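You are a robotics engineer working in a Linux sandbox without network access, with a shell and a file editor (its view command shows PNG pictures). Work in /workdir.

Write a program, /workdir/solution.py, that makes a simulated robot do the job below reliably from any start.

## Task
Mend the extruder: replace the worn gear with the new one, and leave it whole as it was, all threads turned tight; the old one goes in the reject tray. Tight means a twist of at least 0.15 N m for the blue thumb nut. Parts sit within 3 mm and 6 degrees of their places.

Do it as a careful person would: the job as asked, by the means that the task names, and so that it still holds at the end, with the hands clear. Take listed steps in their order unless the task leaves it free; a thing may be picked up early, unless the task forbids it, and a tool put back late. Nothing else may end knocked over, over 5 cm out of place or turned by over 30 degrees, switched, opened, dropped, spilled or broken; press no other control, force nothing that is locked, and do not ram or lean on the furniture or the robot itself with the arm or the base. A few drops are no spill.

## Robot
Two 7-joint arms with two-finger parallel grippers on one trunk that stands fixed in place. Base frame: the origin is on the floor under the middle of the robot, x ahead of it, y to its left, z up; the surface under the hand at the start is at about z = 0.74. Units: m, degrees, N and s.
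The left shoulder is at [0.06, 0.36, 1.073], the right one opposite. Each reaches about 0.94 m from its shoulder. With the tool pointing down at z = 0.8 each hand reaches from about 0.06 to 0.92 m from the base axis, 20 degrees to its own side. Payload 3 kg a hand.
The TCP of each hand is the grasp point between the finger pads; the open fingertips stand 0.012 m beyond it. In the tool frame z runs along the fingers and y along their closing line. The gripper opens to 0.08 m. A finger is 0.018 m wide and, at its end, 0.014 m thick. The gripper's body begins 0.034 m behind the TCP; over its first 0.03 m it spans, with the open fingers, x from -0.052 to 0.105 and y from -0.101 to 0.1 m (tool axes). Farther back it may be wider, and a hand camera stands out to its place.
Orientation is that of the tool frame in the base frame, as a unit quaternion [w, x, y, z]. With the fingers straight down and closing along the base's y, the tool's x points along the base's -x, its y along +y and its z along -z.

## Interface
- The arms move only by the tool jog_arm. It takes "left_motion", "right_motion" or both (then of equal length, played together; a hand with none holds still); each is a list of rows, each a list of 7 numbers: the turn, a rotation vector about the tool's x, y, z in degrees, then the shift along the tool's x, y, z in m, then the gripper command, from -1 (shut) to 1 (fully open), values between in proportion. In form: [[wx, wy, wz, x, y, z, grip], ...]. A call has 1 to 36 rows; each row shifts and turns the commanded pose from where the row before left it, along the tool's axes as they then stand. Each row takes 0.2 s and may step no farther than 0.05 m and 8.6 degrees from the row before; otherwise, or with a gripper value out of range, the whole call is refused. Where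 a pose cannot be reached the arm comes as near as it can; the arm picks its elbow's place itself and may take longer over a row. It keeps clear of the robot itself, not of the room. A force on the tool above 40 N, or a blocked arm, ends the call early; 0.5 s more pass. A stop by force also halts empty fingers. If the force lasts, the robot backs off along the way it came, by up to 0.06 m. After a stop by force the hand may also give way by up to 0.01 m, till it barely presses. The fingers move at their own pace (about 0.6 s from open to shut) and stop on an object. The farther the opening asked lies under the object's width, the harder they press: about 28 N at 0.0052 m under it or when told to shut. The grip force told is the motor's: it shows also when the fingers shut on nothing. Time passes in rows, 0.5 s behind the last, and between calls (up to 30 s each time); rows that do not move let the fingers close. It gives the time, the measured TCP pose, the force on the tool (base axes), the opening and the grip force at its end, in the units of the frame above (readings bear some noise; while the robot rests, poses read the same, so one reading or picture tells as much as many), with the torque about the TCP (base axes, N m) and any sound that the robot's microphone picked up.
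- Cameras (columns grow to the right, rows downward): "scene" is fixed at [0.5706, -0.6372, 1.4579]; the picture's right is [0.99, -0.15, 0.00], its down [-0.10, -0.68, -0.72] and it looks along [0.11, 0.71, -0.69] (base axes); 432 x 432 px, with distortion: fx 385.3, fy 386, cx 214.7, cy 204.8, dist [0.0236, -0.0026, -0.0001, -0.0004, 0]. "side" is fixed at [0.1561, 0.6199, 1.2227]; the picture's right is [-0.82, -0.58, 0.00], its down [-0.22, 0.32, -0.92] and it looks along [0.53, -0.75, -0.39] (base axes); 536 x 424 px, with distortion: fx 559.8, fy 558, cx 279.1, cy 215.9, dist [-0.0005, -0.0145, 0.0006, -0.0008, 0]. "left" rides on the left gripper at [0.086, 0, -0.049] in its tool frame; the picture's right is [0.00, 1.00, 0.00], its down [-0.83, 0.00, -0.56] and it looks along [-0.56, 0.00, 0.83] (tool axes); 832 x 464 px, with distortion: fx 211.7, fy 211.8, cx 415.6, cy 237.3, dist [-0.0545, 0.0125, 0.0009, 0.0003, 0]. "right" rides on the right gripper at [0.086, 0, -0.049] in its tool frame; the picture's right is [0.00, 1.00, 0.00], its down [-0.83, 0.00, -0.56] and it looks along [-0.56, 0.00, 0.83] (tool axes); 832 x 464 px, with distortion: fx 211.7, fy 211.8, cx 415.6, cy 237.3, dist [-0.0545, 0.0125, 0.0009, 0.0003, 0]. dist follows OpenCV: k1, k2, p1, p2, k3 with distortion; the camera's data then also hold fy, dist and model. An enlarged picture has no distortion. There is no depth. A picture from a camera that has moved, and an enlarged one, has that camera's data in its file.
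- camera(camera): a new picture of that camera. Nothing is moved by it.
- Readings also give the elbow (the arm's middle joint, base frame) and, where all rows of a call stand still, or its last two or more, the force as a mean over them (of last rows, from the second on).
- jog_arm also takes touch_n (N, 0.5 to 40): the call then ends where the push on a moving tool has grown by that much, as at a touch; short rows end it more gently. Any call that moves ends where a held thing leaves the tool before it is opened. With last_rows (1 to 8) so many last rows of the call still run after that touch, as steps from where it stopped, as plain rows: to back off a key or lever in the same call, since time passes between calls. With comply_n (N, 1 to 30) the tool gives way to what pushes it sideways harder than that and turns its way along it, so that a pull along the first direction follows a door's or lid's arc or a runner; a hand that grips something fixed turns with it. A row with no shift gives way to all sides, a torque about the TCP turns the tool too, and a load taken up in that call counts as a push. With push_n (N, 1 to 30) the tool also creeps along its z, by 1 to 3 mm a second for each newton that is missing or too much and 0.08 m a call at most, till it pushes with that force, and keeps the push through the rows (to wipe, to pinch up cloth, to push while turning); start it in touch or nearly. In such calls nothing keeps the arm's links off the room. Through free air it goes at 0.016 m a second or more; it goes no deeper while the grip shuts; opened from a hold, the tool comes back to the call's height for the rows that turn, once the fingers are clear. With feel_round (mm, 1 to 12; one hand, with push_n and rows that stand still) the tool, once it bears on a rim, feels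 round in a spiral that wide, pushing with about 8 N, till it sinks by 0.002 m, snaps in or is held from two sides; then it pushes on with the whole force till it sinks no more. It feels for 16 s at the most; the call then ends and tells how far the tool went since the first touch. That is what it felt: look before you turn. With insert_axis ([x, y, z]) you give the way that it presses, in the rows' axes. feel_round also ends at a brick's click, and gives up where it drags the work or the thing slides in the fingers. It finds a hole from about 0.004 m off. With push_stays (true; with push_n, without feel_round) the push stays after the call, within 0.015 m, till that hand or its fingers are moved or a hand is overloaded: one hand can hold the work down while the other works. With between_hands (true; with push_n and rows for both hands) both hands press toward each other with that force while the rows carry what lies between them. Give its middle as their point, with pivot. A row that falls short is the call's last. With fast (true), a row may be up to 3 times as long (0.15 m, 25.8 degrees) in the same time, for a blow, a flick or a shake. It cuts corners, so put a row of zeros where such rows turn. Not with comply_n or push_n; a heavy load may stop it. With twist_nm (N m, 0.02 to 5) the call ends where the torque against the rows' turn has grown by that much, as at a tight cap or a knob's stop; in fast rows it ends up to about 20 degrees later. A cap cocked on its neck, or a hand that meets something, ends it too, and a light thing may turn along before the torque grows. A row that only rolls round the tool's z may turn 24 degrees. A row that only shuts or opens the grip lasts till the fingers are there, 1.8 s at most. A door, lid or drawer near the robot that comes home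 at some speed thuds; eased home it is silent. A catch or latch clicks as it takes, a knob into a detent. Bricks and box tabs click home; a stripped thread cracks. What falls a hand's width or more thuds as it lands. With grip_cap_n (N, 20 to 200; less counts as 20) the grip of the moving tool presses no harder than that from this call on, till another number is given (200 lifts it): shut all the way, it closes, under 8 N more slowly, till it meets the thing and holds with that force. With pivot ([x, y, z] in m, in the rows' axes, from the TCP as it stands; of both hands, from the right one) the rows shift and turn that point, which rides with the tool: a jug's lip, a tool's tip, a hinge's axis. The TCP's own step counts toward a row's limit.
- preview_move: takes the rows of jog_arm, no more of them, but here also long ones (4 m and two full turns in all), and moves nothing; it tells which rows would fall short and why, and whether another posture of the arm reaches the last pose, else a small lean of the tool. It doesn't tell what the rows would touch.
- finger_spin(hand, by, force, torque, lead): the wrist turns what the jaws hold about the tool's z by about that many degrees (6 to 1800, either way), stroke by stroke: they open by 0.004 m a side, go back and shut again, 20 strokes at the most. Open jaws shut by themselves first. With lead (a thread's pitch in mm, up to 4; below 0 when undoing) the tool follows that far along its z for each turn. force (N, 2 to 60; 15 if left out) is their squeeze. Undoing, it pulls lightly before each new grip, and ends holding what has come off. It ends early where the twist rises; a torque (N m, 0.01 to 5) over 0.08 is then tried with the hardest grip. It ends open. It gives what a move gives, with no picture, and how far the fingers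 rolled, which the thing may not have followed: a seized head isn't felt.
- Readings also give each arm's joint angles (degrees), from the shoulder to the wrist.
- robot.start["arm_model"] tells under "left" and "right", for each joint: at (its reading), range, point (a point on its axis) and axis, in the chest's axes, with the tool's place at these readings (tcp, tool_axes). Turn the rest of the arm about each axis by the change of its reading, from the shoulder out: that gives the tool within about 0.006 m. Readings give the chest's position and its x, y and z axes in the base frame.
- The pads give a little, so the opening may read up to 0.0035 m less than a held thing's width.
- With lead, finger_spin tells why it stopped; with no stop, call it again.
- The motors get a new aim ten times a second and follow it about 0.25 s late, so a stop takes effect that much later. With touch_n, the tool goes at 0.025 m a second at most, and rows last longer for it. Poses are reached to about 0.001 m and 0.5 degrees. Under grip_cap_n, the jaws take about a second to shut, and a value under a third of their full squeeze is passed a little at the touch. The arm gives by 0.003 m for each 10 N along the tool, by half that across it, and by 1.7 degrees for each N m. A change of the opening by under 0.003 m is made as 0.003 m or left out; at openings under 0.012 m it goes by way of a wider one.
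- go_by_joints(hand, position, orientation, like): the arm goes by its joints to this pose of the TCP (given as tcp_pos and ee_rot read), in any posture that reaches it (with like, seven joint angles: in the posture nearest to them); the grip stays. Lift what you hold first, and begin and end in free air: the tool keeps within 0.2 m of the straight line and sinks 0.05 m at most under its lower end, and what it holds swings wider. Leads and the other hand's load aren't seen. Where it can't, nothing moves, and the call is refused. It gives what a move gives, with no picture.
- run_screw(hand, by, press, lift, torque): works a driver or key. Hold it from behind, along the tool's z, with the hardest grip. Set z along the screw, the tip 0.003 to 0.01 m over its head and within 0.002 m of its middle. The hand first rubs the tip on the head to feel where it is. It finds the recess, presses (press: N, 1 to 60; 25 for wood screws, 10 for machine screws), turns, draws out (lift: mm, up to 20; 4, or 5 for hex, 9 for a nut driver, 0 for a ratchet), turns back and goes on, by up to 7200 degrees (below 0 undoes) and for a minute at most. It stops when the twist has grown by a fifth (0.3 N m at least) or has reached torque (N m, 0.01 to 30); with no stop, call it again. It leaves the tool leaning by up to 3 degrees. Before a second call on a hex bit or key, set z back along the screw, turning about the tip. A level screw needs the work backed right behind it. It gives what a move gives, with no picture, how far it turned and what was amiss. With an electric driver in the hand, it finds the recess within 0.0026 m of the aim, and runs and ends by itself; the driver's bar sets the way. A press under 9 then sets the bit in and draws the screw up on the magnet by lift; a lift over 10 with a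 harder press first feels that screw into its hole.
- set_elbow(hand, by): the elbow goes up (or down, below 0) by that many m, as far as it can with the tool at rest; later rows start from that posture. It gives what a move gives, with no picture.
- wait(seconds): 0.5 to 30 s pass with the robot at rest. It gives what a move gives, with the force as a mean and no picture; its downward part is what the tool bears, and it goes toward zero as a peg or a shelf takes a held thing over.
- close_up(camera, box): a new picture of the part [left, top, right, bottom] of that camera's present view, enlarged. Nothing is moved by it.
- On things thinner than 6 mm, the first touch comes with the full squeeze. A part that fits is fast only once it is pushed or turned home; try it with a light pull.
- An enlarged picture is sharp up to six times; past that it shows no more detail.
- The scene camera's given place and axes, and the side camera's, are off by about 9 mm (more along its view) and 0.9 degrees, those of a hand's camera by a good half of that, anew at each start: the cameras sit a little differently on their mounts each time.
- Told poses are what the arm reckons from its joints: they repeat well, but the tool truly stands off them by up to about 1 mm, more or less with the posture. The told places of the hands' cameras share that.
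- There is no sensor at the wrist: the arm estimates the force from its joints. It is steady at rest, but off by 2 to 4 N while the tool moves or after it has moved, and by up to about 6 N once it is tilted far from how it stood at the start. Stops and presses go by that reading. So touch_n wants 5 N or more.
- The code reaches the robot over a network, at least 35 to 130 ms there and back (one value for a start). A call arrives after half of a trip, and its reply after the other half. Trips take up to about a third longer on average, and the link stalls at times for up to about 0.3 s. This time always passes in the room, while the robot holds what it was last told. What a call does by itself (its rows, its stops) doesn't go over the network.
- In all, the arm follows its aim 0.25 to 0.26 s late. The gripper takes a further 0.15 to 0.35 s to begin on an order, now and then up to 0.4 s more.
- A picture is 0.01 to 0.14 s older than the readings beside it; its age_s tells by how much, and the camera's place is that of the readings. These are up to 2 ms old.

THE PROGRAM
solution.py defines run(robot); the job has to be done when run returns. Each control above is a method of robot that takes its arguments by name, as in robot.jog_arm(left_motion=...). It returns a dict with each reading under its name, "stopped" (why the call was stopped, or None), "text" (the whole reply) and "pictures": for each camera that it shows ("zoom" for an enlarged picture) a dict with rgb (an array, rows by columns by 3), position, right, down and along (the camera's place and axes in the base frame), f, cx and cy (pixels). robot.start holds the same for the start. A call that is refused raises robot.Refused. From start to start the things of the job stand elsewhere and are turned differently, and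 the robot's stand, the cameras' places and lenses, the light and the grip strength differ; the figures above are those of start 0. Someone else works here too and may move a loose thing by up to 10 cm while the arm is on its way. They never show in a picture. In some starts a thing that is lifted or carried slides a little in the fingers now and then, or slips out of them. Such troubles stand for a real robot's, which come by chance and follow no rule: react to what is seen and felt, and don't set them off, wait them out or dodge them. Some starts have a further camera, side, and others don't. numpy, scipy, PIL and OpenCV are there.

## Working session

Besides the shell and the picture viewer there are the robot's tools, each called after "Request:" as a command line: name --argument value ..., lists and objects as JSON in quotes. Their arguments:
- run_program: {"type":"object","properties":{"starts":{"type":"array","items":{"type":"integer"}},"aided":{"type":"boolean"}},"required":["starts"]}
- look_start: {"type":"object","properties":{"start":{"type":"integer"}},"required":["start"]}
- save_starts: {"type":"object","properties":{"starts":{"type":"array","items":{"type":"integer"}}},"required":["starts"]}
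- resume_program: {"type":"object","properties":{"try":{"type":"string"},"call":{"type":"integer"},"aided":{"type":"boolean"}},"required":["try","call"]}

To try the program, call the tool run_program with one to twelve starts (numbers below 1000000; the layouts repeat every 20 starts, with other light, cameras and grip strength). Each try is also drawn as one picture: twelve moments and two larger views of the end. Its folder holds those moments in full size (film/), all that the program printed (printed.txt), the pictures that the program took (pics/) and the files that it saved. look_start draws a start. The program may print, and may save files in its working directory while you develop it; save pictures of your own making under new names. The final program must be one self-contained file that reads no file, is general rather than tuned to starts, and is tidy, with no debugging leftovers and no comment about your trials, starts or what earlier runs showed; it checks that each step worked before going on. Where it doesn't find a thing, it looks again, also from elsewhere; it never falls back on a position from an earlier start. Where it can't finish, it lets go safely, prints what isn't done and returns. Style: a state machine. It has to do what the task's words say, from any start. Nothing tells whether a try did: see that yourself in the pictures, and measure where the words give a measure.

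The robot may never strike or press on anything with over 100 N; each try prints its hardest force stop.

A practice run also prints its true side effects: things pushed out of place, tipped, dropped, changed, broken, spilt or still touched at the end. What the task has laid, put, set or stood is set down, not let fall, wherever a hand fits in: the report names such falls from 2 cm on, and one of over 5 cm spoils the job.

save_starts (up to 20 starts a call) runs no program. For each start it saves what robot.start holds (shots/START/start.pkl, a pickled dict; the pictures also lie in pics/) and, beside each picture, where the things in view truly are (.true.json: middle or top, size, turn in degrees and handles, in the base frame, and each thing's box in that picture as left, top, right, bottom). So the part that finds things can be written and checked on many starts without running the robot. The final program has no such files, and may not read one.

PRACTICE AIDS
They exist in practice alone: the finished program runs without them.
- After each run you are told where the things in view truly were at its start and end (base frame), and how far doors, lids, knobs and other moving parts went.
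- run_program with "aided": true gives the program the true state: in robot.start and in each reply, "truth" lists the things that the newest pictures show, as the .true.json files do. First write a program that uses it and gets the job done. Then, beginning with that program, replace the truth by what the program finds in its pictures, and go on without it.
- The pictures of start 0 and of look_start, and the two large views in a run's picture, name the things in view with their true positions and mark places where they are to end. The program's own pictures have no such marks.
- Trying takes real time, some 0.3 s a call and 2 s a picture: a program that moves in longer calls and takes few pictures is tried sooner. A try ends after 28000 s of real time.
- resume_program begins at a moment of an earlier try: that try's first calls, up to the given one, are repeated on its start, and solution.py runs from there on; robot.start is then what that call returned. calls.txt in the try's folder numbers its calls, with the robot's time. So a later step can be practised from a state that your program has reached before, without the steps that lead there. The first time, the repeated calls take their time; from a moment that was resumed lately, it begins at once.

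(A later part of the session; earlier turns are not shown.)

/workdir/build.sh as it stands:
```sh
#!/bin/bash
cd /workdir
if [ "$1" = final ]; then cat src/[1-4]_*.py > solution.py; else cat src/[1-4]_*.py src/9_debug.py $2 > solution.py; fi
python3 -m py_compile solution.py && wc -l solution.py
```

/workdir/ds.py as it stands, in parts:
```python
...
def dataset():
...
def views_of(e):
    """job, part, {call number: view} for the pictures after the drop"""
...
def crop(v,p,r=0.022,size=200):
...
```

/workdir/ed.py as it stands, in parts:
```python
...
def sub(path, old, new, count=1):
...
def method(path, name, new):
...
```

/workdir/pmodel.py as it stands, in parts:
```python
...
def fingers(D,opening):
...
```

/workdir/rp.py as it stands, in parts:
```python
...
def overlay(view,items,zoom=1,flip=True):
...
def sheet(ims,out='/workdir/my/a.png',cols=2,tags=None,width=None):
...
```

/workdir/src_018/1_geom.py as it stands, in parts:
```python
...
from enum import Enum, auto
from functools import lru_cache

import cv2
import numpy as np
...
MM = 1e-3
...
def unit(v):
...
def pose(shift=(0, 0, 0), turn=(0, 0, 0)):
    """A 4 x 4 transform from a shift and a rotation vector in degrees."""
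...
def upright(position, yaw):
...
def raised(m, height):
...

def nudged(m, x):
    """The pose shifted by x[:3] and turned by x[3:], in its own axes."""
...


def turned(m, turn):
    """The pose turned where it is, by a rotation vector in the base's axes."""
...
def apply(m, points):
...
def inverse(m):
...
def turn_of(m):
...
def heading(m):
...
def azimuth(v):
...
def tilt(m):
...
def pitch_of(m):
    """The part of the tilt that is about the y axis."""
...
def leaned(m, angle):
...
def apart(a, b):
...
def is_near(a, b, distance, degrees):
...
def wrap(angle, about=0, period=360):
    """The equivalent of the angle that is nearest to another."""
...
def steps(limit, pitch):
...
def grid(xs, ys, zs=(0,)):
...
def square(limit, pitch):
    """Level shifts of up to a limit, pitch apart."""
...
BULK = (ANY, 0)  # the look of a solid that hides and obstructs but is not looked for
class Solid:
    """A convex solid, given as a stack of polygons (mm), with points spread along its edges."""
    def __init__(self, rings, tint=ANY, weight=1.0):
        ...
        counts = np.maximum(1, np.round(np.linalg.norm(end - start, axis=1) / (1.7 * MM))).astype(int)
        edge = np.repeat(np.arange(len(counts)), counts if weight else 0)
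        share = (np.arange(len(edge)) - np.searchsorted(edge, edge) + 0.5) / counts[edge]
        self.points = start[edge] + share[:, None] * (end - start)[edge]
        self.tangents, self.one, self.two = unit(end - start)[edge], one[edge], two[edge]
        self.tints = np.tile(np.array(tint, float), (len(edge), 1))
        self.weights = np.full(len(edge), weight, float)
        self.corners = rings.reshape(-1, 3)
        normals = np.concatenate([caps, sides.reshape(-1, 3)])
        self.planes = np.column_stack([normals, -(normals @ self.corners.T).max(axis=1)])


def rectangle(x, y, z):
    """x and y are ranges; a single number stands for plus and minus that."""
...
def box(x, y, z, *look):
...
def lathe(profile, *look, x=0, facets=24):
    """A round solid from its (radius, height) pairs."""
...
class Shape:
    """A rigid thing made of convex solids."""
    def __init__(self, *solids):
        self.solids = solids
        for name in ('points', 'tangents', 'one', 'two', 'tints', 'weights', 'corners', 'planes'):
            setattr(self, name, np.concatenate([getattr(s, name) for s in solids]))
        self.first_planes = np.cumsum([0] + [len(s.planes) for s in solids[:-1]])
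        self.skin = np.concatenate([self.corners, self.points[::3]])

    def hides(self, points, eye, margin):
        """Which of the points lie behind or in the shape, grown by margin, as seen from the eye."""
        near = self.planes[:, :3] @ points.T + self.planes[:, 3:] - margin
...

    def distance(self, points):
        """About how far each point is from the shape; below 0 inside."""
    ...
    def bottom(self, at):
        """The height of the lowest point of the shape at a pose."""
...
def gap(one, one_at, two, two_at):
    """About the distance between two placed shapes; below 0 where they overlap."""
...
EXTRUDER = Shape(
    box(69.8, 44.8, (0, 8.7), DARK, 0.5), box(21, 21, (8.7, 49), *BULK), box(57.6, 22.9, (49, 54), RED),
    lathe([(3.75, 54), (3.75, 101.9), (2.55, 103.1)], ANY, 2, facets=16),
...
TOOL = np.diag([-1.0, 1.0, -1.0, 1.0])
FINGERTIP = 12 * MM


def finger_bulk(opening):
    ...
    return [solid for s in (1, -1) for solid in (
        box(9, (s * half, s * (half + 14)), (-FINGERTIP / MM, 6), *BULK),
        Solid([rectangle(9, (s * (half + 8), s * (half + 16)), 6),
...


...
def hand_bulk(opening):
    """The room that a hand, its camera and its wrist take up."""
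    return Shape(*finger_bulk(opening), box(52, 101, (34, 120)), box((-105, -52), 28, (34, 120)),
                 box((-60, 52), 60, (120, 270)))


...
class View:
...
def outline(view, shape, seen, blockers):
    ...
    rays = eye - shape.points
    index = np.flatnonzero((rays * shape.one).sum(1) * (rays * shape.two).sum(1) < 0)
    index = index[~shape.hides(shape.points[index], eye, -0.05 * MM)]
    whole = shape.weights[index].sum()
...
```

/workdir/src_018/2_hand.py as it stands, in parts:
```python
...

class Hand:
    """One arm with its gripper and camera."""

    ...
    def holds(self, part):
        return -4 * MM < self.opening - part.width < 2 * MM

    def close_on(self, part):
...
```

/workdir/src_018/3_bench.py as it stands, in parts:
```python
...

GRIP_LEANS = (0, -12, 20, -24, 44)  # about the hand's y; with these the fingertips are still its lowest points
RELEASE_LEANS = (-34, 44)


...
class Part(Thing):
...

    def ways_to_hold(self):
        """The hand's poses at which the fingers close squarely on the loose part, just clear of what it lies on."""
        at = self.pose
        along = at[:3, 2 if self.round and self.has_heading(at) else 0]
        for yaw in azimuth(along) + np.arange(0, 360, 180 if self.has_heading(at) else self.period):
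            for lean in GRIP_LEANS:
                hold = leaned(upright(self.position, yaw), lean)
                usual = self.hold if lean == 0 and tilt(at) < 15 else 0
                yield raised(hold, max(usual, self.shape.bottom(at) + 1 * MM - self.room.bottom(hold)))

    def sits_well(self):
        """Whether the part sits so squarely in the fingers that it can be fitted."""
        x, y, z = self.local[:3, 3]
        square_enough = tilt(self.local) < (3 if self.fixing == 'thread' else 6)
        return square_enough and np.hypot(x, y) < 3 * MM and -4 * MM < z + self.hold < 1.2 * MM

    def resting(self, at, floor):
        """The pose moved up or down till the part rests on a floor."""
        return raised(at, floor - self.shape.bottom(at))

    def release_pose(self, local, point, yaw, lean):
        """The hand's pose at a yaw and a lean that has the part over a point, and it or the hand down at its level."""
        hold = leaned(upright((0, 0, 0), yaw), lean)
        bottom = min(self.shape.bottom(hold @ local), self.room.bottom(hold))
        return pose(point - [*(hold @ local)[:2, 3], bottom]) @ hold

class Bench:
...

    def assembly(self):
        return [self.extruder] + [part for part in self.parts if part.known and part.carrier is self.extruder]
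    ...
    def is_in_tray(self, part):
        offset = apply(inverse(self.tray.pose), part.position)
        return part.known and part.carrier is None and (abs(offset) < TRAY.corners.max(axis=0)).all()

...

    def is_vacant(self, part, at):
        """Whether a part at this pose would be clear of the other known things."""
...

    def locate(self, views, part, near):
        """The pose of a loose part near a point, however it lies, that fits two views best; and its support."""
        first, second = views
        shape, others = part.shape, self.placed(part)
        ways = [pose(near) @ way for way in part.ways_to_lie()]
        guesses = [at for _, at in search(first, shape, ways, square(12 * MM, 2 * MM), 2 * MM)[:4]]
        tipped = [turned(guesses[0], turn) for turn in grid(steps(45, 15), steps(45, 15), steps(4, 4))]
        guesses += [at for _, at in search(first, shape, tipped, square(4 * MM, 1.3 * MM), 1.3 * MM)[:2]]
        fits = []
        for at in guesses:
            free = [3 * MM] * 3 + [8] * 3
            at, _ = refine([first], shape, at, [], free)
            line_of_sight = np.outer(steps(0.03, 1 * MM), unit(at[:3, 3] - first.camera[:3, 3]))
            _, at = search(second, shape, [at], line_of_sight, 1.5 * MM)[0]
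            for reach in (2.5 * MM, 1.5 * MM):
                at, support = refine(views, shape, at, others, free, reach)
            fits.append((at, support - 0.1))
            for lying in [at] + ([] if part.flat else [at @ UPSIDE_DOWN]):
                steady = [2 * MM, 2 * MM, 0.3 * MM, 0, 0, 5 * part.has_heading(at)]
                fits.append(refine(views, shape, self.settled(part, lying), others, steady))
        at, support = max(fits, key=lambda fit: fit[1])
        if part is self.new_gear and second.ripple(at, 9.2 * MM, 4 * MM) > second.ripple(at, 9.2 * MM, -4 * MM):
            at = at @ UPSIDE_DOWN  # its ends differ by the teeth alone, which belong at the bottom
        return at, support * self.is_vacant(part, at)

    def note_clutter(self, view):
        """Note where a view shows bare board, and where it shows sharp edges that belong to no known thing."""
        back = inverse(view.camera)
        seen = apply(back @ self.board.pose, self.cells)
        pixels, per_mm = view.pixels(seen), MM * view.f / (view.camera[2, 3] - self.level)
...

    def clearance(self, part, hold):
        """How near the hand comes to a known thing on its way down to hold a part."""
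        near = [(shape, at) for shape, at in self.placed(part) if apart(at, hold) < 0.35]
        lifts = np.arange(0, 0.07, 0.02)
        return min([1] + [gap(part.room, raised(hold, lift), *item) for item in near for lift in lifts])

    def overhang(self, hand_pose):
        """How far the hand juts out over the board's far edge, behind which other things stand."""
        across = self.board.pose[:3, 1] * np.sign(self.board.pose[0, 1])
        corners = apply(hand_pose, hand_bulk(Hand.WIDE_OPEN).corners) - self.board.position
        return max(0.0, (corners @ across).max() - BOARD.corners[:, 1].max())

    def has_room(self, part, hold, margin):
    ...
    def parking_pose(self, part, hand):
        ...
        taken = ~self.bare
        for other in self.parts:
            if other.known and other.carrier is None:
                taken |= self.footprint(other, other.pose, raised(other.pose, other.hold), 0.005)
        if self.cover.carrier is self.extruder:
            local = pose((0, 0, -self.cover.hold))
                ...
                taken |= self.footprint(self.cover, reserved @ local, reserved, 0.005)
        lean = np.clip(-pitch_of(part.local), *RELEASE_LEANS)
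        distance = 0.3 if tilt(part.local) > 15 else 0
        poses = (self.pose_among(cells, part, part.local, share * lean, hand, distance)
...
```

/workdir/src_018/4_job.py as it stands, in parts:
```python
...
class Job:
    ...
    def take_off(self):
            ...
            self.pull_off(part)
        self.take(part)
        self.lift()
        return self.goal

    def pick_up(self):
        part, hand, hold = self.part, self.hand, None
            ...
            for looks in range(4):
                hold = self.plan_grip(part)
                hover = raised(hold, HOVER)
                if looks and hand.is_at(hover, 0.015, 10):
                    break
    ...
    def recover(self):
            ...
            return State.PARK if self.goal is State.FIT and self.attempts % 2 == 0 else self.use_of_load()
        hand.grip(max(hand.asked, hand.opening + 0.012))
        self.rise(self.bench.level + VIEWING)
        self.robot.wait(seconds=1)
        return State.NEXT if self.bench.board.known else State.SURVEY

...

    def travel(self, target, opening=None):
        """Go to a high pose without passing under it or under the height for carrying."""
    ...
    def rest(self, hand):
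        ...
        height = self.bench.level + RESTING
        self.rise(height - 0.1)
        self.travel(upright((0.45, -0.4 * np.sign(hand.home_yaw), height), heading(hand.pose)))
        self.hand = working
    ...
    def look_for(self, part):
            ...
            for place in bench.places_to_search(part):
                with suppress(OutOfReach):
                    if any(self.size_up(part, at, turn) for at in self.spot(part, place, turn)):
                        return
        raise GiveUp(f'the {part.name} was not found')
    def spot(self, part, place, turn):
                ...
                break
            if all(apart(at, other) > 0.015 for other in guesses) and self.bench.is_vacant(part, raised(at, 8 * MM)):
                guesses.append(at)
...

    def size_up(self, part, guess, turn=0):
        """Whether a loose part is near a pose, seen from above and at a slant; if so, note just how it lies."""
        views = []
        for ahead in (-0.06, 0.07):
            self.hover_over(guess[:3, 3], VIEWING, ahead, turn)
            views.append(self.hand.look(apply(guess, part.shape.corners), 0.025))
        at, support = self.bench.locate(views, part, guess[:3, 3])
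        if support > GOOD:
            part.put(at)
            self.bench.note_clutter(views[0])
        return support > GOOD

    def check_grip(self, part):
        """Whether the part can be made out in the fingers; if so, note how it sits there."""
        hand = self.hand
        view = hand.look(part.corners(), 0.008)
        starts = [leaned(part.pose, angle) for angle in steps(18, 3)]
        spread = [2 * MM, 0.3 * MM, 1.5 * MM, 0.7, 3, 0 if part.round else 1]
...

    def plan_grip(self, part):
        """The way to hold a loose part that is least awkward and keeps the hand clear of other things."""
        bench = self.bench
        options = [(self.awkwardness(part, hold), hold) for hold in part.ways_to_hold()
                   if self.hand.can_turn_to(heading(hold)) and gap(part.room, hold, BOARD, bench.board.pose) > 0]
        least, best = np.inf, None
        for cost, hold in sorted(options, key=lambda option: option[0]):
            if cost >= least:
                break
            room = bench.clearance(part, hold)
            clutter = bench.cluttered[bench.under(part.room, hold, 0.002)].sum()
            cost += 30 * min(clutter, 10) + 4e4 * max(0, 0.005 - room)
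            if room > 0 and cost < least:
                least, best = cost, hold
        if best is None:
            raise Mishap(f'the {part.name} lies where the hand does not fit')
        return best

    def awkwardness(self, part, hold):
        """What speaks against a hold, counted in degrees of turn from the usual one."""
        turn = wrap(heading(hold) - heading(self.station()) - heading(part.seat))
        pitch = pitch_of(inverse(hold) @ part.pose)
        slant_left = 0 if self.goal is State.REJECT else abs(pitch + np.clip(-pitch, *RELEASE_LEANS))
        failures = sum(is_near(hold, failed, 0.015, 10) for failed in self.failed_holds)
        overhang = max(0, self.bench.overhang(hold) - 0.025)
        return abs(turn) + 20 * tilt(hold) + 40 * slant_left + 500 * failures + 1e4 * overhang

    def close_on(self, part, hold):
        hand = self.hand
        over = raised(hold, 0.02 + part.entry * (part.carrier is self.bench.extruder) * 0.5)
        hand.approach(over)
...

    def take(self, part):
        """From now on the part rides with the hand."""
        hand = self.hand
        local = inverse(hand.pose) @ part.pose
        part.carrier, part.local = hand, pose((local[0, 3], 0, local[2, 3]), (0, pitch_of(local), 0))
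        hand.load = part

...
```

```bash
cd /workdir; cat > /tmp/e1.py <<'EOF'
from ed import *
# ---- solids: skin for every solid, marks on faces
sub(G,'''        edge = np.repeat(np.arange(len(counts)), counts if weight else 0)
        share = (np.arange(len(edge)) - np.searchsorted(edge, edge) + 0.5) / counts[edge]
        self.points = start[edge] + share[:, None] * (end - start)[edge]
        self.tangents, self.one, self.two = unit(end - start)[edge], one[edge], two[edge]
        self.tints = np.tile(np.array(tint, float), (len(edge), 1))
        self.weights = np.full(len(edge), weight, float)
        self.corners = rings.reshape(-1, 3)
''','''        edge = np.repeat(np.arange(len(counts)), counts)
        share = (np.arange(len(edge)) - np.searchsorted(edge, edge) + 0.5) / counts[edge]
        points = start[edge] + share[:, None] * (end - start)[edge]
        self.corners = rings.reshape(-1, 3)
        self.skin = np.concatenate([self.corners, points[::3]])
        self.points, edge = (points, edge) if weight else (points[:0], edge[:0])
        self.tangents, self.one, self.two = unit(end - start)[edge], one[edge], two[edge]
        self.tints = np.tile(np.array(tint, float), (len(edge), 1))
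        self.weights = np.full(len(edge), weight, float)
        self.marks = np.full(len(edge), np.ptp(rings[..., 2]) < 0.1 * MM)
''')
sub(G,'''        for name in ('points', 'tangents', 'one', 'two', 'tints', 'weights', 'corners', 'planes'):''',
'''        for name in ('points', 'tangents', 'one', 'two', 'tints', 'weights', 'marks', 'corners', 'skin', 'planes'):''')
sub(G,'''        self.skin = np.concatenate([self.corners, self.points[::3]])

    def hides''','''
    def hides''')
sub(G,'''    index = np.flatnonzero((rays * shape.one).sum(1) * (rays * shape.two).sum(1) < 0)
''','''    edge_on = shape.marks & (abs(unit(rays)[:, 2]) < 0.3)
    index = np.flatnonzero(((rays * shape.one).sum(1) * (rays * shape.two).sum(1) < 0) & ~edge_on)
''')
# ---- hand model
sub(G,'''        box(9, (s * half, s * (half + 14)), (-FINGERTIP / MM, 6), *BULK),''','''        box(9, (s * half, s * (half + 14.4)), (-12.1, 6), *BULK),''')
sub(G,'''FINGERTIP = 12 * MM
''','')
sub(G,'''    """The room that a hand, its camera and its wrist take up."""
    return Shape(*finger_bulk(opening), box(52, 101, (34, 120)), box((-105, -52), 28, (34, 120)),
                 box((-60, 52), 60, (120, 270)))
''','''    """The room that the fingers, the palm, the box beside it, the camera and the wrist take up."""
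    return Shape(*finger_bulk(opening), Solid([rectangle(21, 101, 34), rectangle(33, 104, 110)], *BULK),
                 box((20, 52), 25, (44, 92), *BULK),
                 Solid([rectangle((x, -20), 23, z) for x, z in ((-95, 46), (-106, 56), (-106, 110))], *BULK),
                 lathe([(80, 110), (145, 200), (145, 270)], *BULK, facets=12))
''')
sub(G,'''def nudged(m, x):''','''def backed(m, distance):
    """The pose moved along its own z."""
    return m @ pose((0, 0, distance))


def nudged(m, x):''')
# ---- hand
sub(H,'''        return -4 * MM < self.opening - part.width < 2 * MM
''','''        span = part.height if is_by_faces(inverse(self.pose) @ part.pose) else part.width
        return -4 * MM < self.opening - span < 2 * MM
''')
sub(H,'''class Hand:
''','''def is_by_faces(local):
    """Whether fingers close on the end faces of a part that has this pose in the hand."""
    return abs(local[1, 2]) > 0.7


class Hand:
''')
# ---- bench
sub(B,'''GRIP_LEANS = (0, -12, 20, -24, 44)  # about the hand's y; with these the fingertips are still its lowest points
RELEASE_LEANS = (-34, 44)
''','''LEANS = (0, -12, 20, -24, 34, -33, 46)  # about the hand's y; with these the fingertips are still its lowest points


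def righting_lean(local):
    """The lean of the hand that brings a part that has this pose in it most nearly upright."""
    return np.clip(-turn_of(local)[1], min(LEANS), max(LEANS))
''')
method(B,'ways_to_hold','''
    def ways_to_hold(self):
        """The hand's poses for closing on the loose part just over what it lies on, and how makeshift each is."""
        at = self.pose
        if not self.has_heading(at):
            turns = [(turn, 20 * (turn % self.period > 0)) for turn in range(0, 360, 15)]
        elif self.round:
            turns = [(side + askew, 15 * abs(askew)) for side in range(0, 360, 90) for askew in (0, -20, 20)]
        else:
            turns = [(side + askew, 30 * abs(askew)) for side in (0, 180) for askew in (0, -8, 8)]
        aside = (4 if self.round else 25) * MM
        for (turn, makeshift), lean, shift in product(turns, LEANS, (0, -aside, aside)):
            along = at[:3, 2 if self.round and self.has_heading(at) else 0]
            hold = leaned(upright(self.position, azimuth(along) + turn) @ pose((shift, 0, 0)), lean)
            usual = self.hold if lean == 0 and tilt(at) < 15 else 0
            hold = raised(hold, max(usual, self.shape.bottom(at) + 1.8 * MM - self.room.bottom(hold)))
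            for extra in (0, 2, 4):
                yield raised(hold, extra * MM), makeshift + 300 * (shift != 0) + 100 * extra

    def in_fingers(self, hold):
        """How the part sits in a hand that shuts on it at a pose: the fingers centre it and turn it square."""
        local = inverse(hold) @ self.pose
        turn = (-90 * np.sign(local[1, 2]), 0, 0) if is_by_faces(local) else (0, pitch_of(local), 0)
        return pose((local[0, 3], 0, local[2, 3]), turn)
''')
sub(G,'''from functools import lru_cache
''','''from functools import lru_cache
from itertools import product
''')
method(B,'is_vacant','''
    def past_far_edge(self, points):
        """How far points lie beyond the board's far edge, behind which other things stand."""
        across = self.board.pose[:3, 1] * np.sign(self.board.pose[0, 1])
        return (points - self.board.position) @ across - BOARD.corners[:, 1].max()

    def could_lie(self, part, at):
        """Whether a part may have this pose, given the other things. Loose ones may have been nudged."""
        loose = [other for other in self.parts if other.known and other.carrier is None and other is not part]
        return (self.past_far_edge(at[:3, 3]) < 0.04
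                and all(other.shape.distance(apply(inverse(other.pose), at[None, :3, 3]))[0] > 0 for other in loose)
                and all(gap(part.shape, at, *other) > -3 * MM for other in self.placed(part, *loose)))
''')
method(B,'overhang','''
    def overhang(self, hand_pose):
        """How far the hand juts out over the board's far edge; the higher up, the more room there is."""
        corners = apply(hand_pose, hand_bulk(Hand.WIDE_OPEN).corners)
        return max(0.0, (self.past_far_edge(corners) - 0.3 * np.maximum(0, corners[:, 2] - hand_pose[2, 3] - 0.04)).max())
''')
method(B,'clearance','''
    def clearance(self, part, hold):
        """How near the hand comes to a known thing as it comes in along its fingers to hold a part."""
        near = [(shape, at) for shape, at in self.placed(part) if apart(at, hold) < 0.4]
        return min([1] + [gap(part.room, backed(hold, back), *item) for item in near for back in (0, 0.015, 0.03, 0.05)])
''')
sub(B,'''        lean = np.clip(-pitch_of(part.local), *RELEASE_LEANS)
''','''        lean = righting_lean(part.local)
''')
EOF
python3 /tmp/e1.py && ./build.sh && python3 - <<'EOF'
import sys; sys.path.insert(0,'/workdir')
from rp import *
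print(len(hand_bulk(0.04).skin), len(hand_bulk(0.04).planes), len(EXTRUDER.skin), len(EXTRUDER.planes), len(BOARD.skin), len(TRAY.skin))
for l in range(-40,60,6): 
    h=leaned(np.eye(4),l); R=hand_bulk(0.04); 
    print(l, round(R.bottom(h)*1e3,1), round(Shape(*finger_bulk(0.04)).bottom(h)*1e3,1), [round(apply(h,s.corners)[:,2].min()*1e3,1) for s in R.solids[4:]])
EOF
```

```text
1801 solution.py
1740 72 1012 132 823 544
-40 -25.8 -15.1 [np.float64(12.5), np.float64(46.6), np.float64(-25.8), np.float64(31.1)]
-34 -15.1 -15.1 [np.float64(16.4), np.float64(47.7), np.float64(-15.0), np.float64(44.9)]
-28 -14.9 -14.9 [np.float64(20.2), np.float64(48.2), np.float64(-4.0), np.float64(58.3)]
-22 -14.6 -14.6 [np.float64(23.7), np.float64(48.3), np.float64(7.1), np.float64(71.0)]
-16 -14.1 -14.1 [np.float64(26.9), np.float64(47.8), np.float64(18.0), np.float64(82.9)]
-10 -13.5 -13.5 [np.float64(29.8), np.float64(46.8), np.float64(28.8), np.float64(94.0)]
-4 -12.7 -12.7 [np.float64(32.5), np.float64(45.3), np.float64(39.3), np.float64(104.0)]
2 -12.4 -12.4 [np.float64(33.2), np.float64(42.2), np.float64(46.7), np.float64(107.0)]
8 -13.2 -13.2 [np.float64(30.7), np.float64(36.3), np.float64(48.3), np.float64(97.4)]
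14 -13.9 -13.9 [np.float64(27.9), np.float64(30.1), np.float64(49.5), np.float64(86.7)]
20 -14.4 -14.4 [np.float64(24.8), np.float64(23.6), np.float64(50.1), np.float64(75.1)]
26 -14.8 -14.8 [np.float64(21.4), np.float64(16.8), np.float64(50.1), np.float64(62.6)]
32 -15.0 -15.0 [np.float64(17.7), np.float64(9.8), np.float64(49.6), np.float64(49.4)]
38 -15.1 -15.1 [np.float64(13.9), np.float64(2.7), np.float64(48.6), np.float64(35.7)]
44 -15.0 -15.0 [np.float64(9.9), np.float64(-4.5), np.float64(47.0), np.float64(21.7)]
50 -14.7 -14.7 [np.float64(5.8), np.float64(-11.6), np.float64(44.9), np.float64(7.3)]
56 -18.5 -14.2 [np.float64(1.6), np.float64(-18.5), np.float64(42.3), np.float64(-12.5)]
```

```bash
cd /workdir; cat > /tmp/e2.py <<'EOF'
from ed import *
method(B,'locate','''
    def locate(self, views, part, near):
        """The pose of a loose part near a point, however it lies, that fits two views best; and its support."""
        first, second = views
        shape, others = part.shape, self.placed(part)
        ways = [pose(near) @ way for way in part.ways_to_lie()]
        guesses = [at for _, at in search(first, shape, ways, square(12 * MM, 2 * MM), 2 * MM)[:4]]
        tipped = [turned(guesses[0], turn) for turn in grid(steps(45, 15), steps(45, 15), steps(4, 4))]
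        guesses += [at for _, at in search(first, shape, tipped, square(4 * MM, 1.3 * MM), 1.3 * MM)[:2]]
        propped, steady = [], []
        for at in guesses:
            free = [3 * MM] * 3 + [8] * 3
            at, _ = refine([first], shape, at, [], free)
            line_of_sight = np.outer(steps(0.03, 1 * MM), unit(at[:3, 3] - first.camera[:3, 3]))
            _, at = search(second, shape, [at], line_of_sight, 1.5 * MM)[0]
            for reach in (2.5 * MM, 1.5 * MM):
                at, _ = refine(views, shape, at, others, free, reach)
            propped.append(at)
            level = [2 * MM, 2 * MM, 0.3 * MM, 0, 0, 5 * part.has_heading(at)]
            steady += [refine(views, shape, self.settled(part, lying), others, level)[0]
                       for lying in [at] + ([] if part.flat else [at @ UPSIDE_DOWN])]
        camera_error = [0.5 * MM, 0.5 * MM, 0, 0, 0, 0]
        fits = [(at, np.mean([refine([view], shape, at, others, camera_error, 1.5 * MM)[1] for view in views]) - doubt)
                for poses, doubt in ((steady, 0), (propped, 0.1)) for at in poses if self.could_lie(part, at)]
        at, support = max(fits, key=lambda fit: fit[1], default=(guesses[0], 0))
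        if part is self.new_gear and second.ripple(at, 9.2 * MM, 4 * MM) > second.ripple(at, 9.2 * MM, -4 * MM):
            at = at @ UPSIDE_DOWN  # its ends differ by the teeth alone, which belong at the bottom
        return at, support
''')
sub(J,'self.bench.is_vacant(part, raised(at, 8 * MM))','self.bench.could_lie(part, raised(at, 8 * MM))')
method(J,'plan_grip','''
    def plan_grip(self, part):
        """The way to hold a loose part that is least awkward and keeps the hand clear of other things."""
        bench = self.bench
        options = [(makeshift + self.awkwardness(part, hold), hold) for hold, makeshift in part.ways_to_hold()
                   if self.hand.can_turn_to(heading(hold))]
        least, best = np.inf, None
        for cost, hold in sorted(options, key=lambda option: option[0]):
            if cost >= least:
                break
            if min(gap(part.room, hold, BOARD, bench.board.pose), bench.clearance(part, hold)) < 1.2 * MM:
                continue
            cost += 4e4 * max(0, 0.005 - bench.clearance(part, raised(hold, 3 * MM)))
            cost += 30 * min(bench.cluttered[bench.under(part.room, hold, 0.002)].sum(), 10)
            if cost < least:
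                least, best = cost, hold
        if best is None:
            raise Mishap(f'the {part.name} lies where the hand does not fit')
        return best
''')
method(J,'awkwardness','''
    def awkwardness(self, part, hold):
        """What speaks against a hold, counted in degrees of turn from the usual one."""
        turn = wrap(heading(hold) - heading(self.station()) - heading(part.seat))
        local = part.in_fingers(hold)
        slant_left = 0 if self.goal is State.REJECT else tilt(pose(turn=(0, righting_lean(local), 0)) @ local)
        failures = sum(is_near(hold, failed, 0.015, 10) for failed in self.failed_holds)
        overhang = max(0, self.bench.overhang(hold) - 0.025)
        return abs(turn) + 20 * tilt(hold) + 40 * slant_left + 500 * failures + 1e4 * overhang
''')
method(J,'take','''
    def take(self, part):
        """From now on the part rides with the hand."""
        hand = self.hand
        part.carrier, part.local, hand.load = hand, part.in_fingers(hand.pose), part
''')
EOF
python3 /tmp/e2.py && ./build.sh && (time python3 v7.py '017_start1*' my/a.png > /tmp/v7a.txt 2>&1 & python3 v7.py '017_start[2-9]' my/b.png > /tmp/v7b.txt 2>&1; wait; cat /tmp/v7a.txt /tmp/v7b.txt)
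```

```text
1803 solution.py
start13 196 bearing true tilt 38 tilt 44 err [ 0.08 -1.34 -0.27] s 0.85 [0.02 0.07 0.01]
start13 326 bearing true tilt 38 tilt 44 err [ 0.6  -0.82  0.74] s 0.84 [0.02 0.07 0.01]
start15 344 thumb nut true tilt 39 tilt 123 err [-1.21 -2.55  0.04] s 0.56 [-0.    0.27  0.01]
true 81 [0.56 0.77 0.78 0.8  0.81 0.82 0.83 0.84] false 73 [0.49 0.49 0.49 0.49 0.49 0.49 0.5  0.53]
start9 211 thumb nut true tilt 0 tilt 0 err [ 0.71  0.35 -0.39] s 0.68 [-0.02  0.1   0.01]
start9 255 cover true tilt 14 tilt 14 err [0.16 0.57 0.16] s 0.69 [0.01 0.28 0.01]
start9 786 feed wheel true tilt 90 tilt 90 err [  5.07  22.54 -77.29] s 0.04 [0.02 0.04 0.02]
start9 800 feed wheel true tilt 90 tilt 90 err [-10.91  20.2  -77.66] s 0.10 [0.   0.04 0.02]
start9 851 feed wheel true tilt 90 tilt 0 err [ -7.11  17.01 -85.39] s 0.11 [0.01 0.04 0.02]
true 64 [0.04 0.1  0.11 0.68 0.69 0.77 0.78 0.8 ] false 65 [0.3  0.3  0.3  0.3  0.31 0.31 0.32 0.32]
real	3m27.333s
user	3m25.056s
sys	0m0.508s
```

```bash
cd /workdir; cat > /tmp/e3.py <<'EOF'
from ed import *
sub(J,'''                hover = raised(hold, HOVER)
''','''                hover = backed(hold, HOVER)
''')
sub(J,'''        over = raised(hold, 0.02 + part.entry''','''        over = backed(hold, 0.02 + part.entry''')
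sub(J,'''        self.take(part)
        self.lift()
        return self.use_of_load()
''','''        self.take(part)
        self.back_off()
        self.lift()
        return self.use_of_load()
''')
sub(J,'''        hand.grip(max(hand.asked, hand.opening + 0.012))
        self.rise(self.bench.level + VIEWING)
''','''        hand.grip(max(hand.asked, hand.opening + 0.012))
        self.back_off()
        self.rise(self.bench.level + VIEWING)
''')
sub(J,'''    def travel(self, target, opening=None):''','''    def back_off(self):
        """A hand that leans low down leaves along its fingers."""
        hand = self.hand
        if tilt(hand.pose) > 5 and hand.position[2] < self.bench.level + CARRYING:
            hand.feel(backed(hand.pose, HOVER), 9)

    def travel(self, target, opening=None):''')
sub(J,'''        self.rise(height - 0.1)
''','''        with suppress(OutOfReach):
            self.rise(height - 0.1)
''')
method(J,'size_up','''
    def size_up(self, part, guess, turn=0):
        """Whether a loose part is near a pose, seen from above and at a slant; if so, note just how it lies."""
        bench, views = self.bench, []
        for ahead in (-0.06, 0.07):
            self.hover_over(guess[:3, 3], VIEWING, ahead, turn)
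            views.append(self.hand.look(apply(guess, part.shape.corners), 0.025))
        at, support = bench.locate(views, part, guess[:3, 3])
        if support < GOOD:
            return False
        part.put(at)
        for other in bench.loose(part):
            if gap(part.shape, at, other.shape, other.pose) < 0.01 and not self.see_loose(other):
                other.lose()
        bench.note_clutter(views[0])
        return True
''')
sub(B,'''    def assembly(self):''','''    def loose(self, *skipped):
        return [part for part in self.parts if part.known and part.carrier is None and part not in skipped]

    def assembly(self):''')
sub(B,'''        loose = [other for other in self.parts if other.known and other.carrier is None and other is not part]
''','''        loose = self.loose(part)
''')
sub(B,'''        for other in self.parts:
            if other.known and other.carrier is None:
                taken |= self.footprint(other, other.pose, raised(other.pose, other.hold), 0.005)
''','''        for other in self.loose():
            taken |= self.footprint(other, other.pose, raised(other.pose, other.hold), 0.005)
''')
sub(B,'''        return part.known and part.carrier is None and (abs(offset)''','''        return part in self.loose() and (abs(offset)''')
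EOF
python3 /tmp/e3.py && ./build.sh && (python3 v4.py 0 > /tmp/v4a.txt 2>&1 & python3 smoke.py > /tmp/smoke.txt 2>&1;  python3 v4.py 1 > /tmp/v4b.txt 2>&1; wait; cat /tmp/smoke.txt; cat /tmp/v4a.txt /tmp/v4b.txt | grep BAD; cat /tmp/v4a.txt /tmp/v4b.txt | grep -o ' s 0\.[0-9]*\| s 1\.00' | sort | head -12 | xargs)
```

```text
1818 solution.py
diverged 12 jog_arm
[0.64 0.15 0.75] True False
park feed wheel [-0.01  0.13  0.01] -74.7224898761005 0.0 True 0.9s
park thumb nut [-0.1   0.13  0.02] -89.7224898761005 0.0 True 0.7s
park thumb nut [-0.1   0.12  0.01] -89.7224898761005 0.0 True 0.9s
park cover [0.05 0.21 0.01] -89.7224898761005 0.0 True 0.8s
park bearing [-0.03  0.26  0.01] -89.7224898761005 0.0 True 0.7s
pick_up new gear [ 0.   0.  12.5] -90.0 0.0 0.5s
    tilt 180 [0.   0.   8.99] -90 -33 0.6s
    tilt 90 [0.   0.   6.93] 180 -24 0.6s
    tilt 90 [0.   0.   6.93] -135 -24 0.5s
pick_up bearing [ 0.   0.  10.4] -89.7224898761005 0.0 0.7s
pick_up cover [0.  0.  9.9] -89.96440844470122 0.0 0.3s
pick_up thumb nut [0.  0.  7.5] -89.7224898761005 0.0 0.6s
    tilt 180 [0.   0.   9.64] -120 -33 1.2s
    tilt 90 [0.   0.   4.61] 180 -24 0.9s
    tilt 90 [0.   0.   4.95] -115 -33 1.9s
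pick_up thumb nut [0.  0.  7.5] -29.999999999999996 0.0 0.8s
    tilt 180 [0.   0.   9.64] -30 -33 1.0s
    tilt 90 [0. 0. 2.] 0 0 13.2s
    tilt 90 [0.   0.   3.61] 25 -12 23.7s
pick_up thumb nut [0.  0.  7.5] -89.7224898761005 0.0 0.8s
    tilt 180 [0.   0.   9.64] -90 -33 0.9s
    tilt 90 [0. 0. 2.] 180 0 0.5s
    tilt 90 [0.   0.   3.61] -135 -12 0.5s
pick_up feed wheel [0.   0.   6.89] -74.7224898761005 0.0 0.7s
    tilt 180 [0.   0.   9.85] -90 -33 0.5s
    tilt 90 [3.76 1.37 3.65] 20 46 15.7s
    tilt 90 [0.   0.   1.82] -135 -33 0.4s
--- releases
feed wheel 136 (array([-0.06,  0.15,  0.02]), -33, 'fall -0') 0.3s
feed wheel -156 (array([-0.09,  0.3 ,  0.02]), 32, 'fall -0') 10.7s
feed wheel 46 (array([0.01, 0.24, 0.01]), -33, 'fall 2') 0.4s
feed wheel -66 (array([-0.09,  0.3 ,  0.02]), 32, 'fall -0') 7.3s
feed wheel 102 (array([-0.06,  0.15,  0.02]), -33, 'fall -0') 0.3s
feed wheel 20 (array([-0.1 ,  0.3 ,  0.01]), -20, 'fall 3') 0.3s
thumb nut 136 (array([-0.1 ,  0.16,  0.02]), -33, 'fall -0') 0.3s
thumb nut -156 (array([-0.1 ,  0.34,  0.02]), 46, 'fall -0') 1.5s
thumb nut 46 (array([-0.1 ,  0.16,  0.01]), -33, 'fall 2') 0.4s
thumb nut -66 (array([-0.1 ,  0.34,  0.01]), 46, 'fall 2') 1.3s
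thumb nut 102 (array([-0.1 ,  0.16,  0.02]), -33, 'fall -0') 0.2s
thumb nut 20 (array([-0.09,  0.3 ,  0.01]), -20, 'fall 3') 0.2s
thumb nut 136 (array([-0.1 ,  0.16,  0.02]), -33, 'fall -0') 0.2s
thumb nut -156 (array([-0.07,  0.34,  0.02]), 46, 'fall -0') 1.0s
thumb nut 46 (array([-0.1 ,  0.16,  0.01]), -33, 'fall 2') 0.4s
thumb nut -66 (array([-0.07,  0.34,  0.01]), 46, 'fall 2') 1.3s
thumb nut 102 (array([-0.1 ,  0.16,  0.02]), -33, 'fall -0') 0.2s
thumb nut 20 (array([-0.09,  0.3 ,  0.01]), -20, 'fall 3') 0.2s
cover 20 (array([0.  , 0.3 , 0.01]), -20, 'fall 6') 0.1s
cover -20 (array([0.  , 0.3 , 0.01]), 20, 'fall 6') 0.1s
bearing 136 (array([-0.1 ,  0.16,  0.02]), -33, 'fall -0') 0.2s
bearing -156 (array([-0.09,  0.32,  0.01]), 46, 'fall -0') 1.5s
bearing 46 (array([-0.1 ,  0.16,  0.02]), -33, 'fall 5') 0.2s
bearing -66 (array([-0.09,  0.32,  0.01]), 46, 'fall 4') 1.6s
bearing 102 (array([-0.1 ,  0.16,  0.02]), -33, 'fall -0') 0.3s
bearing 20 (array([0.  , 0.3 , 0.01]), -20, 'fall 6') 0.2s
worn gear 0 start16 tilt 90 err [-4.6  3.   1.4] s 0.00 0.5s BAD
thumb nut 90 start2 tilt 90 err [-0.  -1.5 -0.3] s 0.46 1.1s BAD
new gear 90 start4 tilt 90 err [-8.7  5.   9. ] s 0.00 0.6s BAD
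s 0.00 s 0.00 s 0.46 s 0.78 s 0.83 s 0.84 s 0.84 s 0.84 s 0.84 s 0.85 s 0.85 s 0.85
```

```bash
cd /workdir; cat > /tmp/e4.py <<'EOF'
from ed import *
sub(B,'''            usual = self.hold if lean == 0 and tilt(at) < 15 else 0
            hold = raised(hold, max(usual, self.shape.bottom(at) + 1.8 * MM - self.room.bottom(hold)))
            for extra in (0, 2, 4):
                yield raised(hold, extra * MM), makeshift + 300 * (shift != 0) + 100 * extra
''','''            lowest = max(0, self.shape.bottom(at) + 1.8 * MM - self.room.bottom(hold))
            hold = raised(hold, self.hold if lean == 0 and tilt(at) < 15 else lowest)
            for extra in (0, 1.5, 3.5):
                yield raised(hold, extra * MM), makeshift + 300 * (shift != 0) + 100 * extra
''')
sub(J,'''            if min(gap(part.room, hold, BOARD, bench.board.pose), bench.clearance(part, hold)) < 1.2 * MM:''',
'''            if gap(part.room, hold, BOARD, bench.board.pose) < 0 or bench.clearance(part, hold) < 0.8 * MM:''')
EOF
python3 /tmp/e4.py; ./build.sh; cat > /tmp/q.py <<'EOF'
import sys; sys.path.insert(0,'/workdir')
from ds import *
ims=[]
for e in dataset():
    if (e['name'][:8],e['run'][4:]) in (('worn gea','start16'),('new gear','start4'),('thumb nu','start2')):
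        j,part,V=views_of(e)
        if len(V)<5: continue
        print(e['name'],e['run'],e['tilt'],(e['centre']-j.bench.extruder.position)*1e3,j.bench.past_far_edge(e['centre']))
        ims+=[crop(v,e['centre'],0.04,200) for v in V[2:4]]
sheet(ims,cols=4)
EOF
python3 /tmp/q.py
```

```text
1818 solution.py
worn gear 016_start16 0 [  3. -30.  17.] -0.14049587932497037
thumb nut 016_start2 180 [ 23. 181.   7.] -0.12299722421838838
thumb nut 016_start2 90 [-14. 110.  12.] -0.15962686551819302
new gear 016_start4 90 [231.  67.   1.] 0.08763773294210916
```

View /workdir/my/a.png

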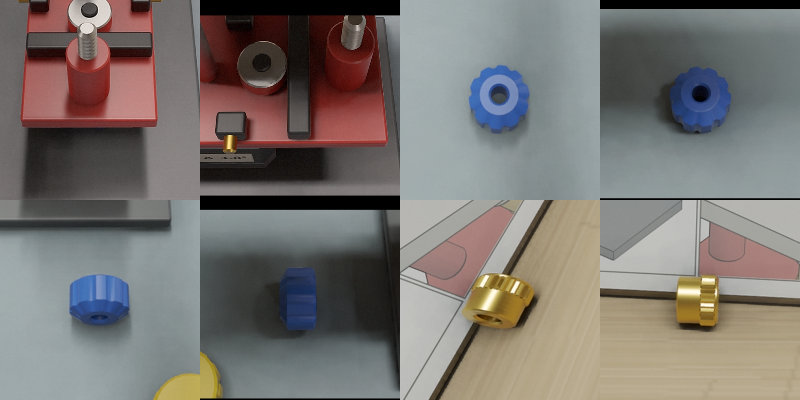

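```bash
cd /workdir; cat > /tmp/q.py <<'EOF'
import sys; sys.path.insert(0,'/workdir')
from ds import *
import rp; rp.adjust=rp._adjust
ims=[]
for e in dataset():
    if (e['name'][:8],e['run'][4:],e['tilt']) in (('thumb nu','start2',90),):
        j,part,V=views_of(e)
        at,s=j.bench.locate(V[2:4],part,e['centre']); print(s,tilt(at),(at[:3,3]-e['centre'])*1e3)
        for v in V[2:4]:
            a,s=refine([v],part.shape,at,j.bench.placed(part),[0.5*MM,0.5*MM,0,0,0,0],1.5*MM); print(s)
            im=overlay(v,[(part.shape,a,j.bench.placed(part))],2,False); c=(v.pixels(apply(inverse(v.camera),a[:3,3]))*2).astype(int)
            ims.append(im[max(0,c[1]-200):c[1]+200,max(0,c[0]-200):c[0]+200][::-1,::-1])
sheet(ims,cols=2)
EOF
python3 /tmp/q.py
```

```text
0.46001314953491257 90.0 [-0.02 -1.46 -0.34]
0.6060734901568681
0.31395280891295707
```

View /workdir/my/a.png

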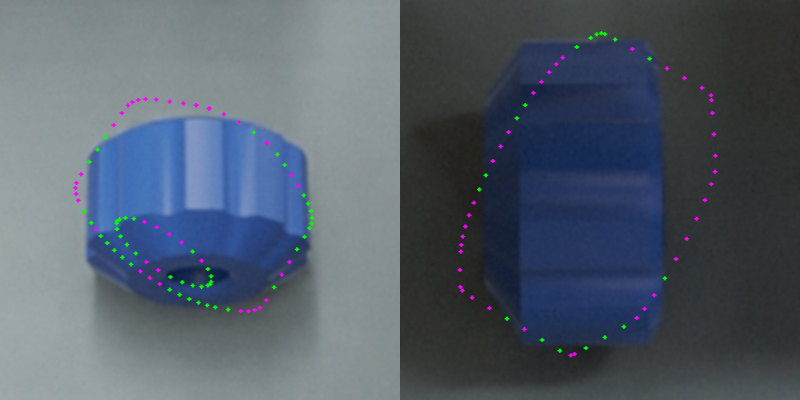

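```bash
cd /workdir; python3 - <<'EOF'
from ed import *
sub(B,"square(12 * MM, 2 * MM), 2 * MM)[:4]]","square(12 * MM, 2 * MM), 2 * MM)[:10]]")
EOF
./build.sh; python3 /tmp/q.py; (python3 v4.py 0 > /tmp/v4a.txt 2>&1; python3 v7.py '017_start[2-9]' my/b.png > /tmp/v7b.txt 2>&1) & (python3 v4.py 1 > /tmp/v4b.txt 2>&1; python3 v7.py '017_start1*' my/a.png > /tmp/v7a.txt 2>&1); wait;  cat /tmp/v4a.txt /tmp/v4b.txt | grep BAD; cat /tmp/v7a.txt /tmp/v7b.txt
```

```text
1818 solution.py
0.8649045835955999 90.0 [ 0.26  0.75 -0.33]
0.7298091671911993
1.0000000000000004
worn gear 0 start16 tilt 90 err [11.7 -3.6  1.2] s 0.08 0.7s BAD
new gear 90 start4 tilt 90 err [-8.7  5.   9. ] s 0.00 0.9s BAD
start13 196 bearing true tilt 38 tilt 44 err [ 0.08 -1.34 -0.27] s 0.85 [0.02 0.07 0.01]
start13 326 bearing true tilt 38 tilt 44 err [ 0.6  -0.82  0.74] s 0.84 [0.02 0.07 0.01]
start15 344 thumb nut true tilt 39 tilt 123 err [-1.21 -2.55  0.04] s 0.56 [-0.    0.27  0.01]
true 81 [0.56 0.77 0.78 0.8  0.81 0.82 0.83 0.84] false 73 [0.49 0.49 0.49 0.49 0.49 0.5  0.5  0.53]
start9 211 thumb nut true tilt 0 tilt 0 err [ 0.71  0.35 -0.39] s 0.68 [-0.02  0.1   0.01]
start9 255 cover true tilt 14 tilt 14 err [0.16 0.57 0.16] s 0.69 [0.01 0.28 0.01]
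start9 786 feed wheel true tilt 90 tilt 90 err [  0.85  16.56 -77.38] s 0.13 [0.01 0.04 0.02]
start9 800 feed wheel true tilt 90 tilt 90 err [-10.91  20.2  -77.66] s 0.10 [0.   0.04 0.02]
start9 851 feed wheel true tilt 90 tilt 0 err [ -7.11  17.01 -85.39] s 0.11 [0.01 0.04 0.02]
true 64 [0.1  0.11 0.13 0.68 0.69 0.77 0.78 0.81] false 65 [0.3  0.3  0.3  0.3  0.31 0.31 0.32 0.32]
```

```bash
cd /workdir; ./build.sh x src/x_drop3.py
```

```text
1854 solution.py
```

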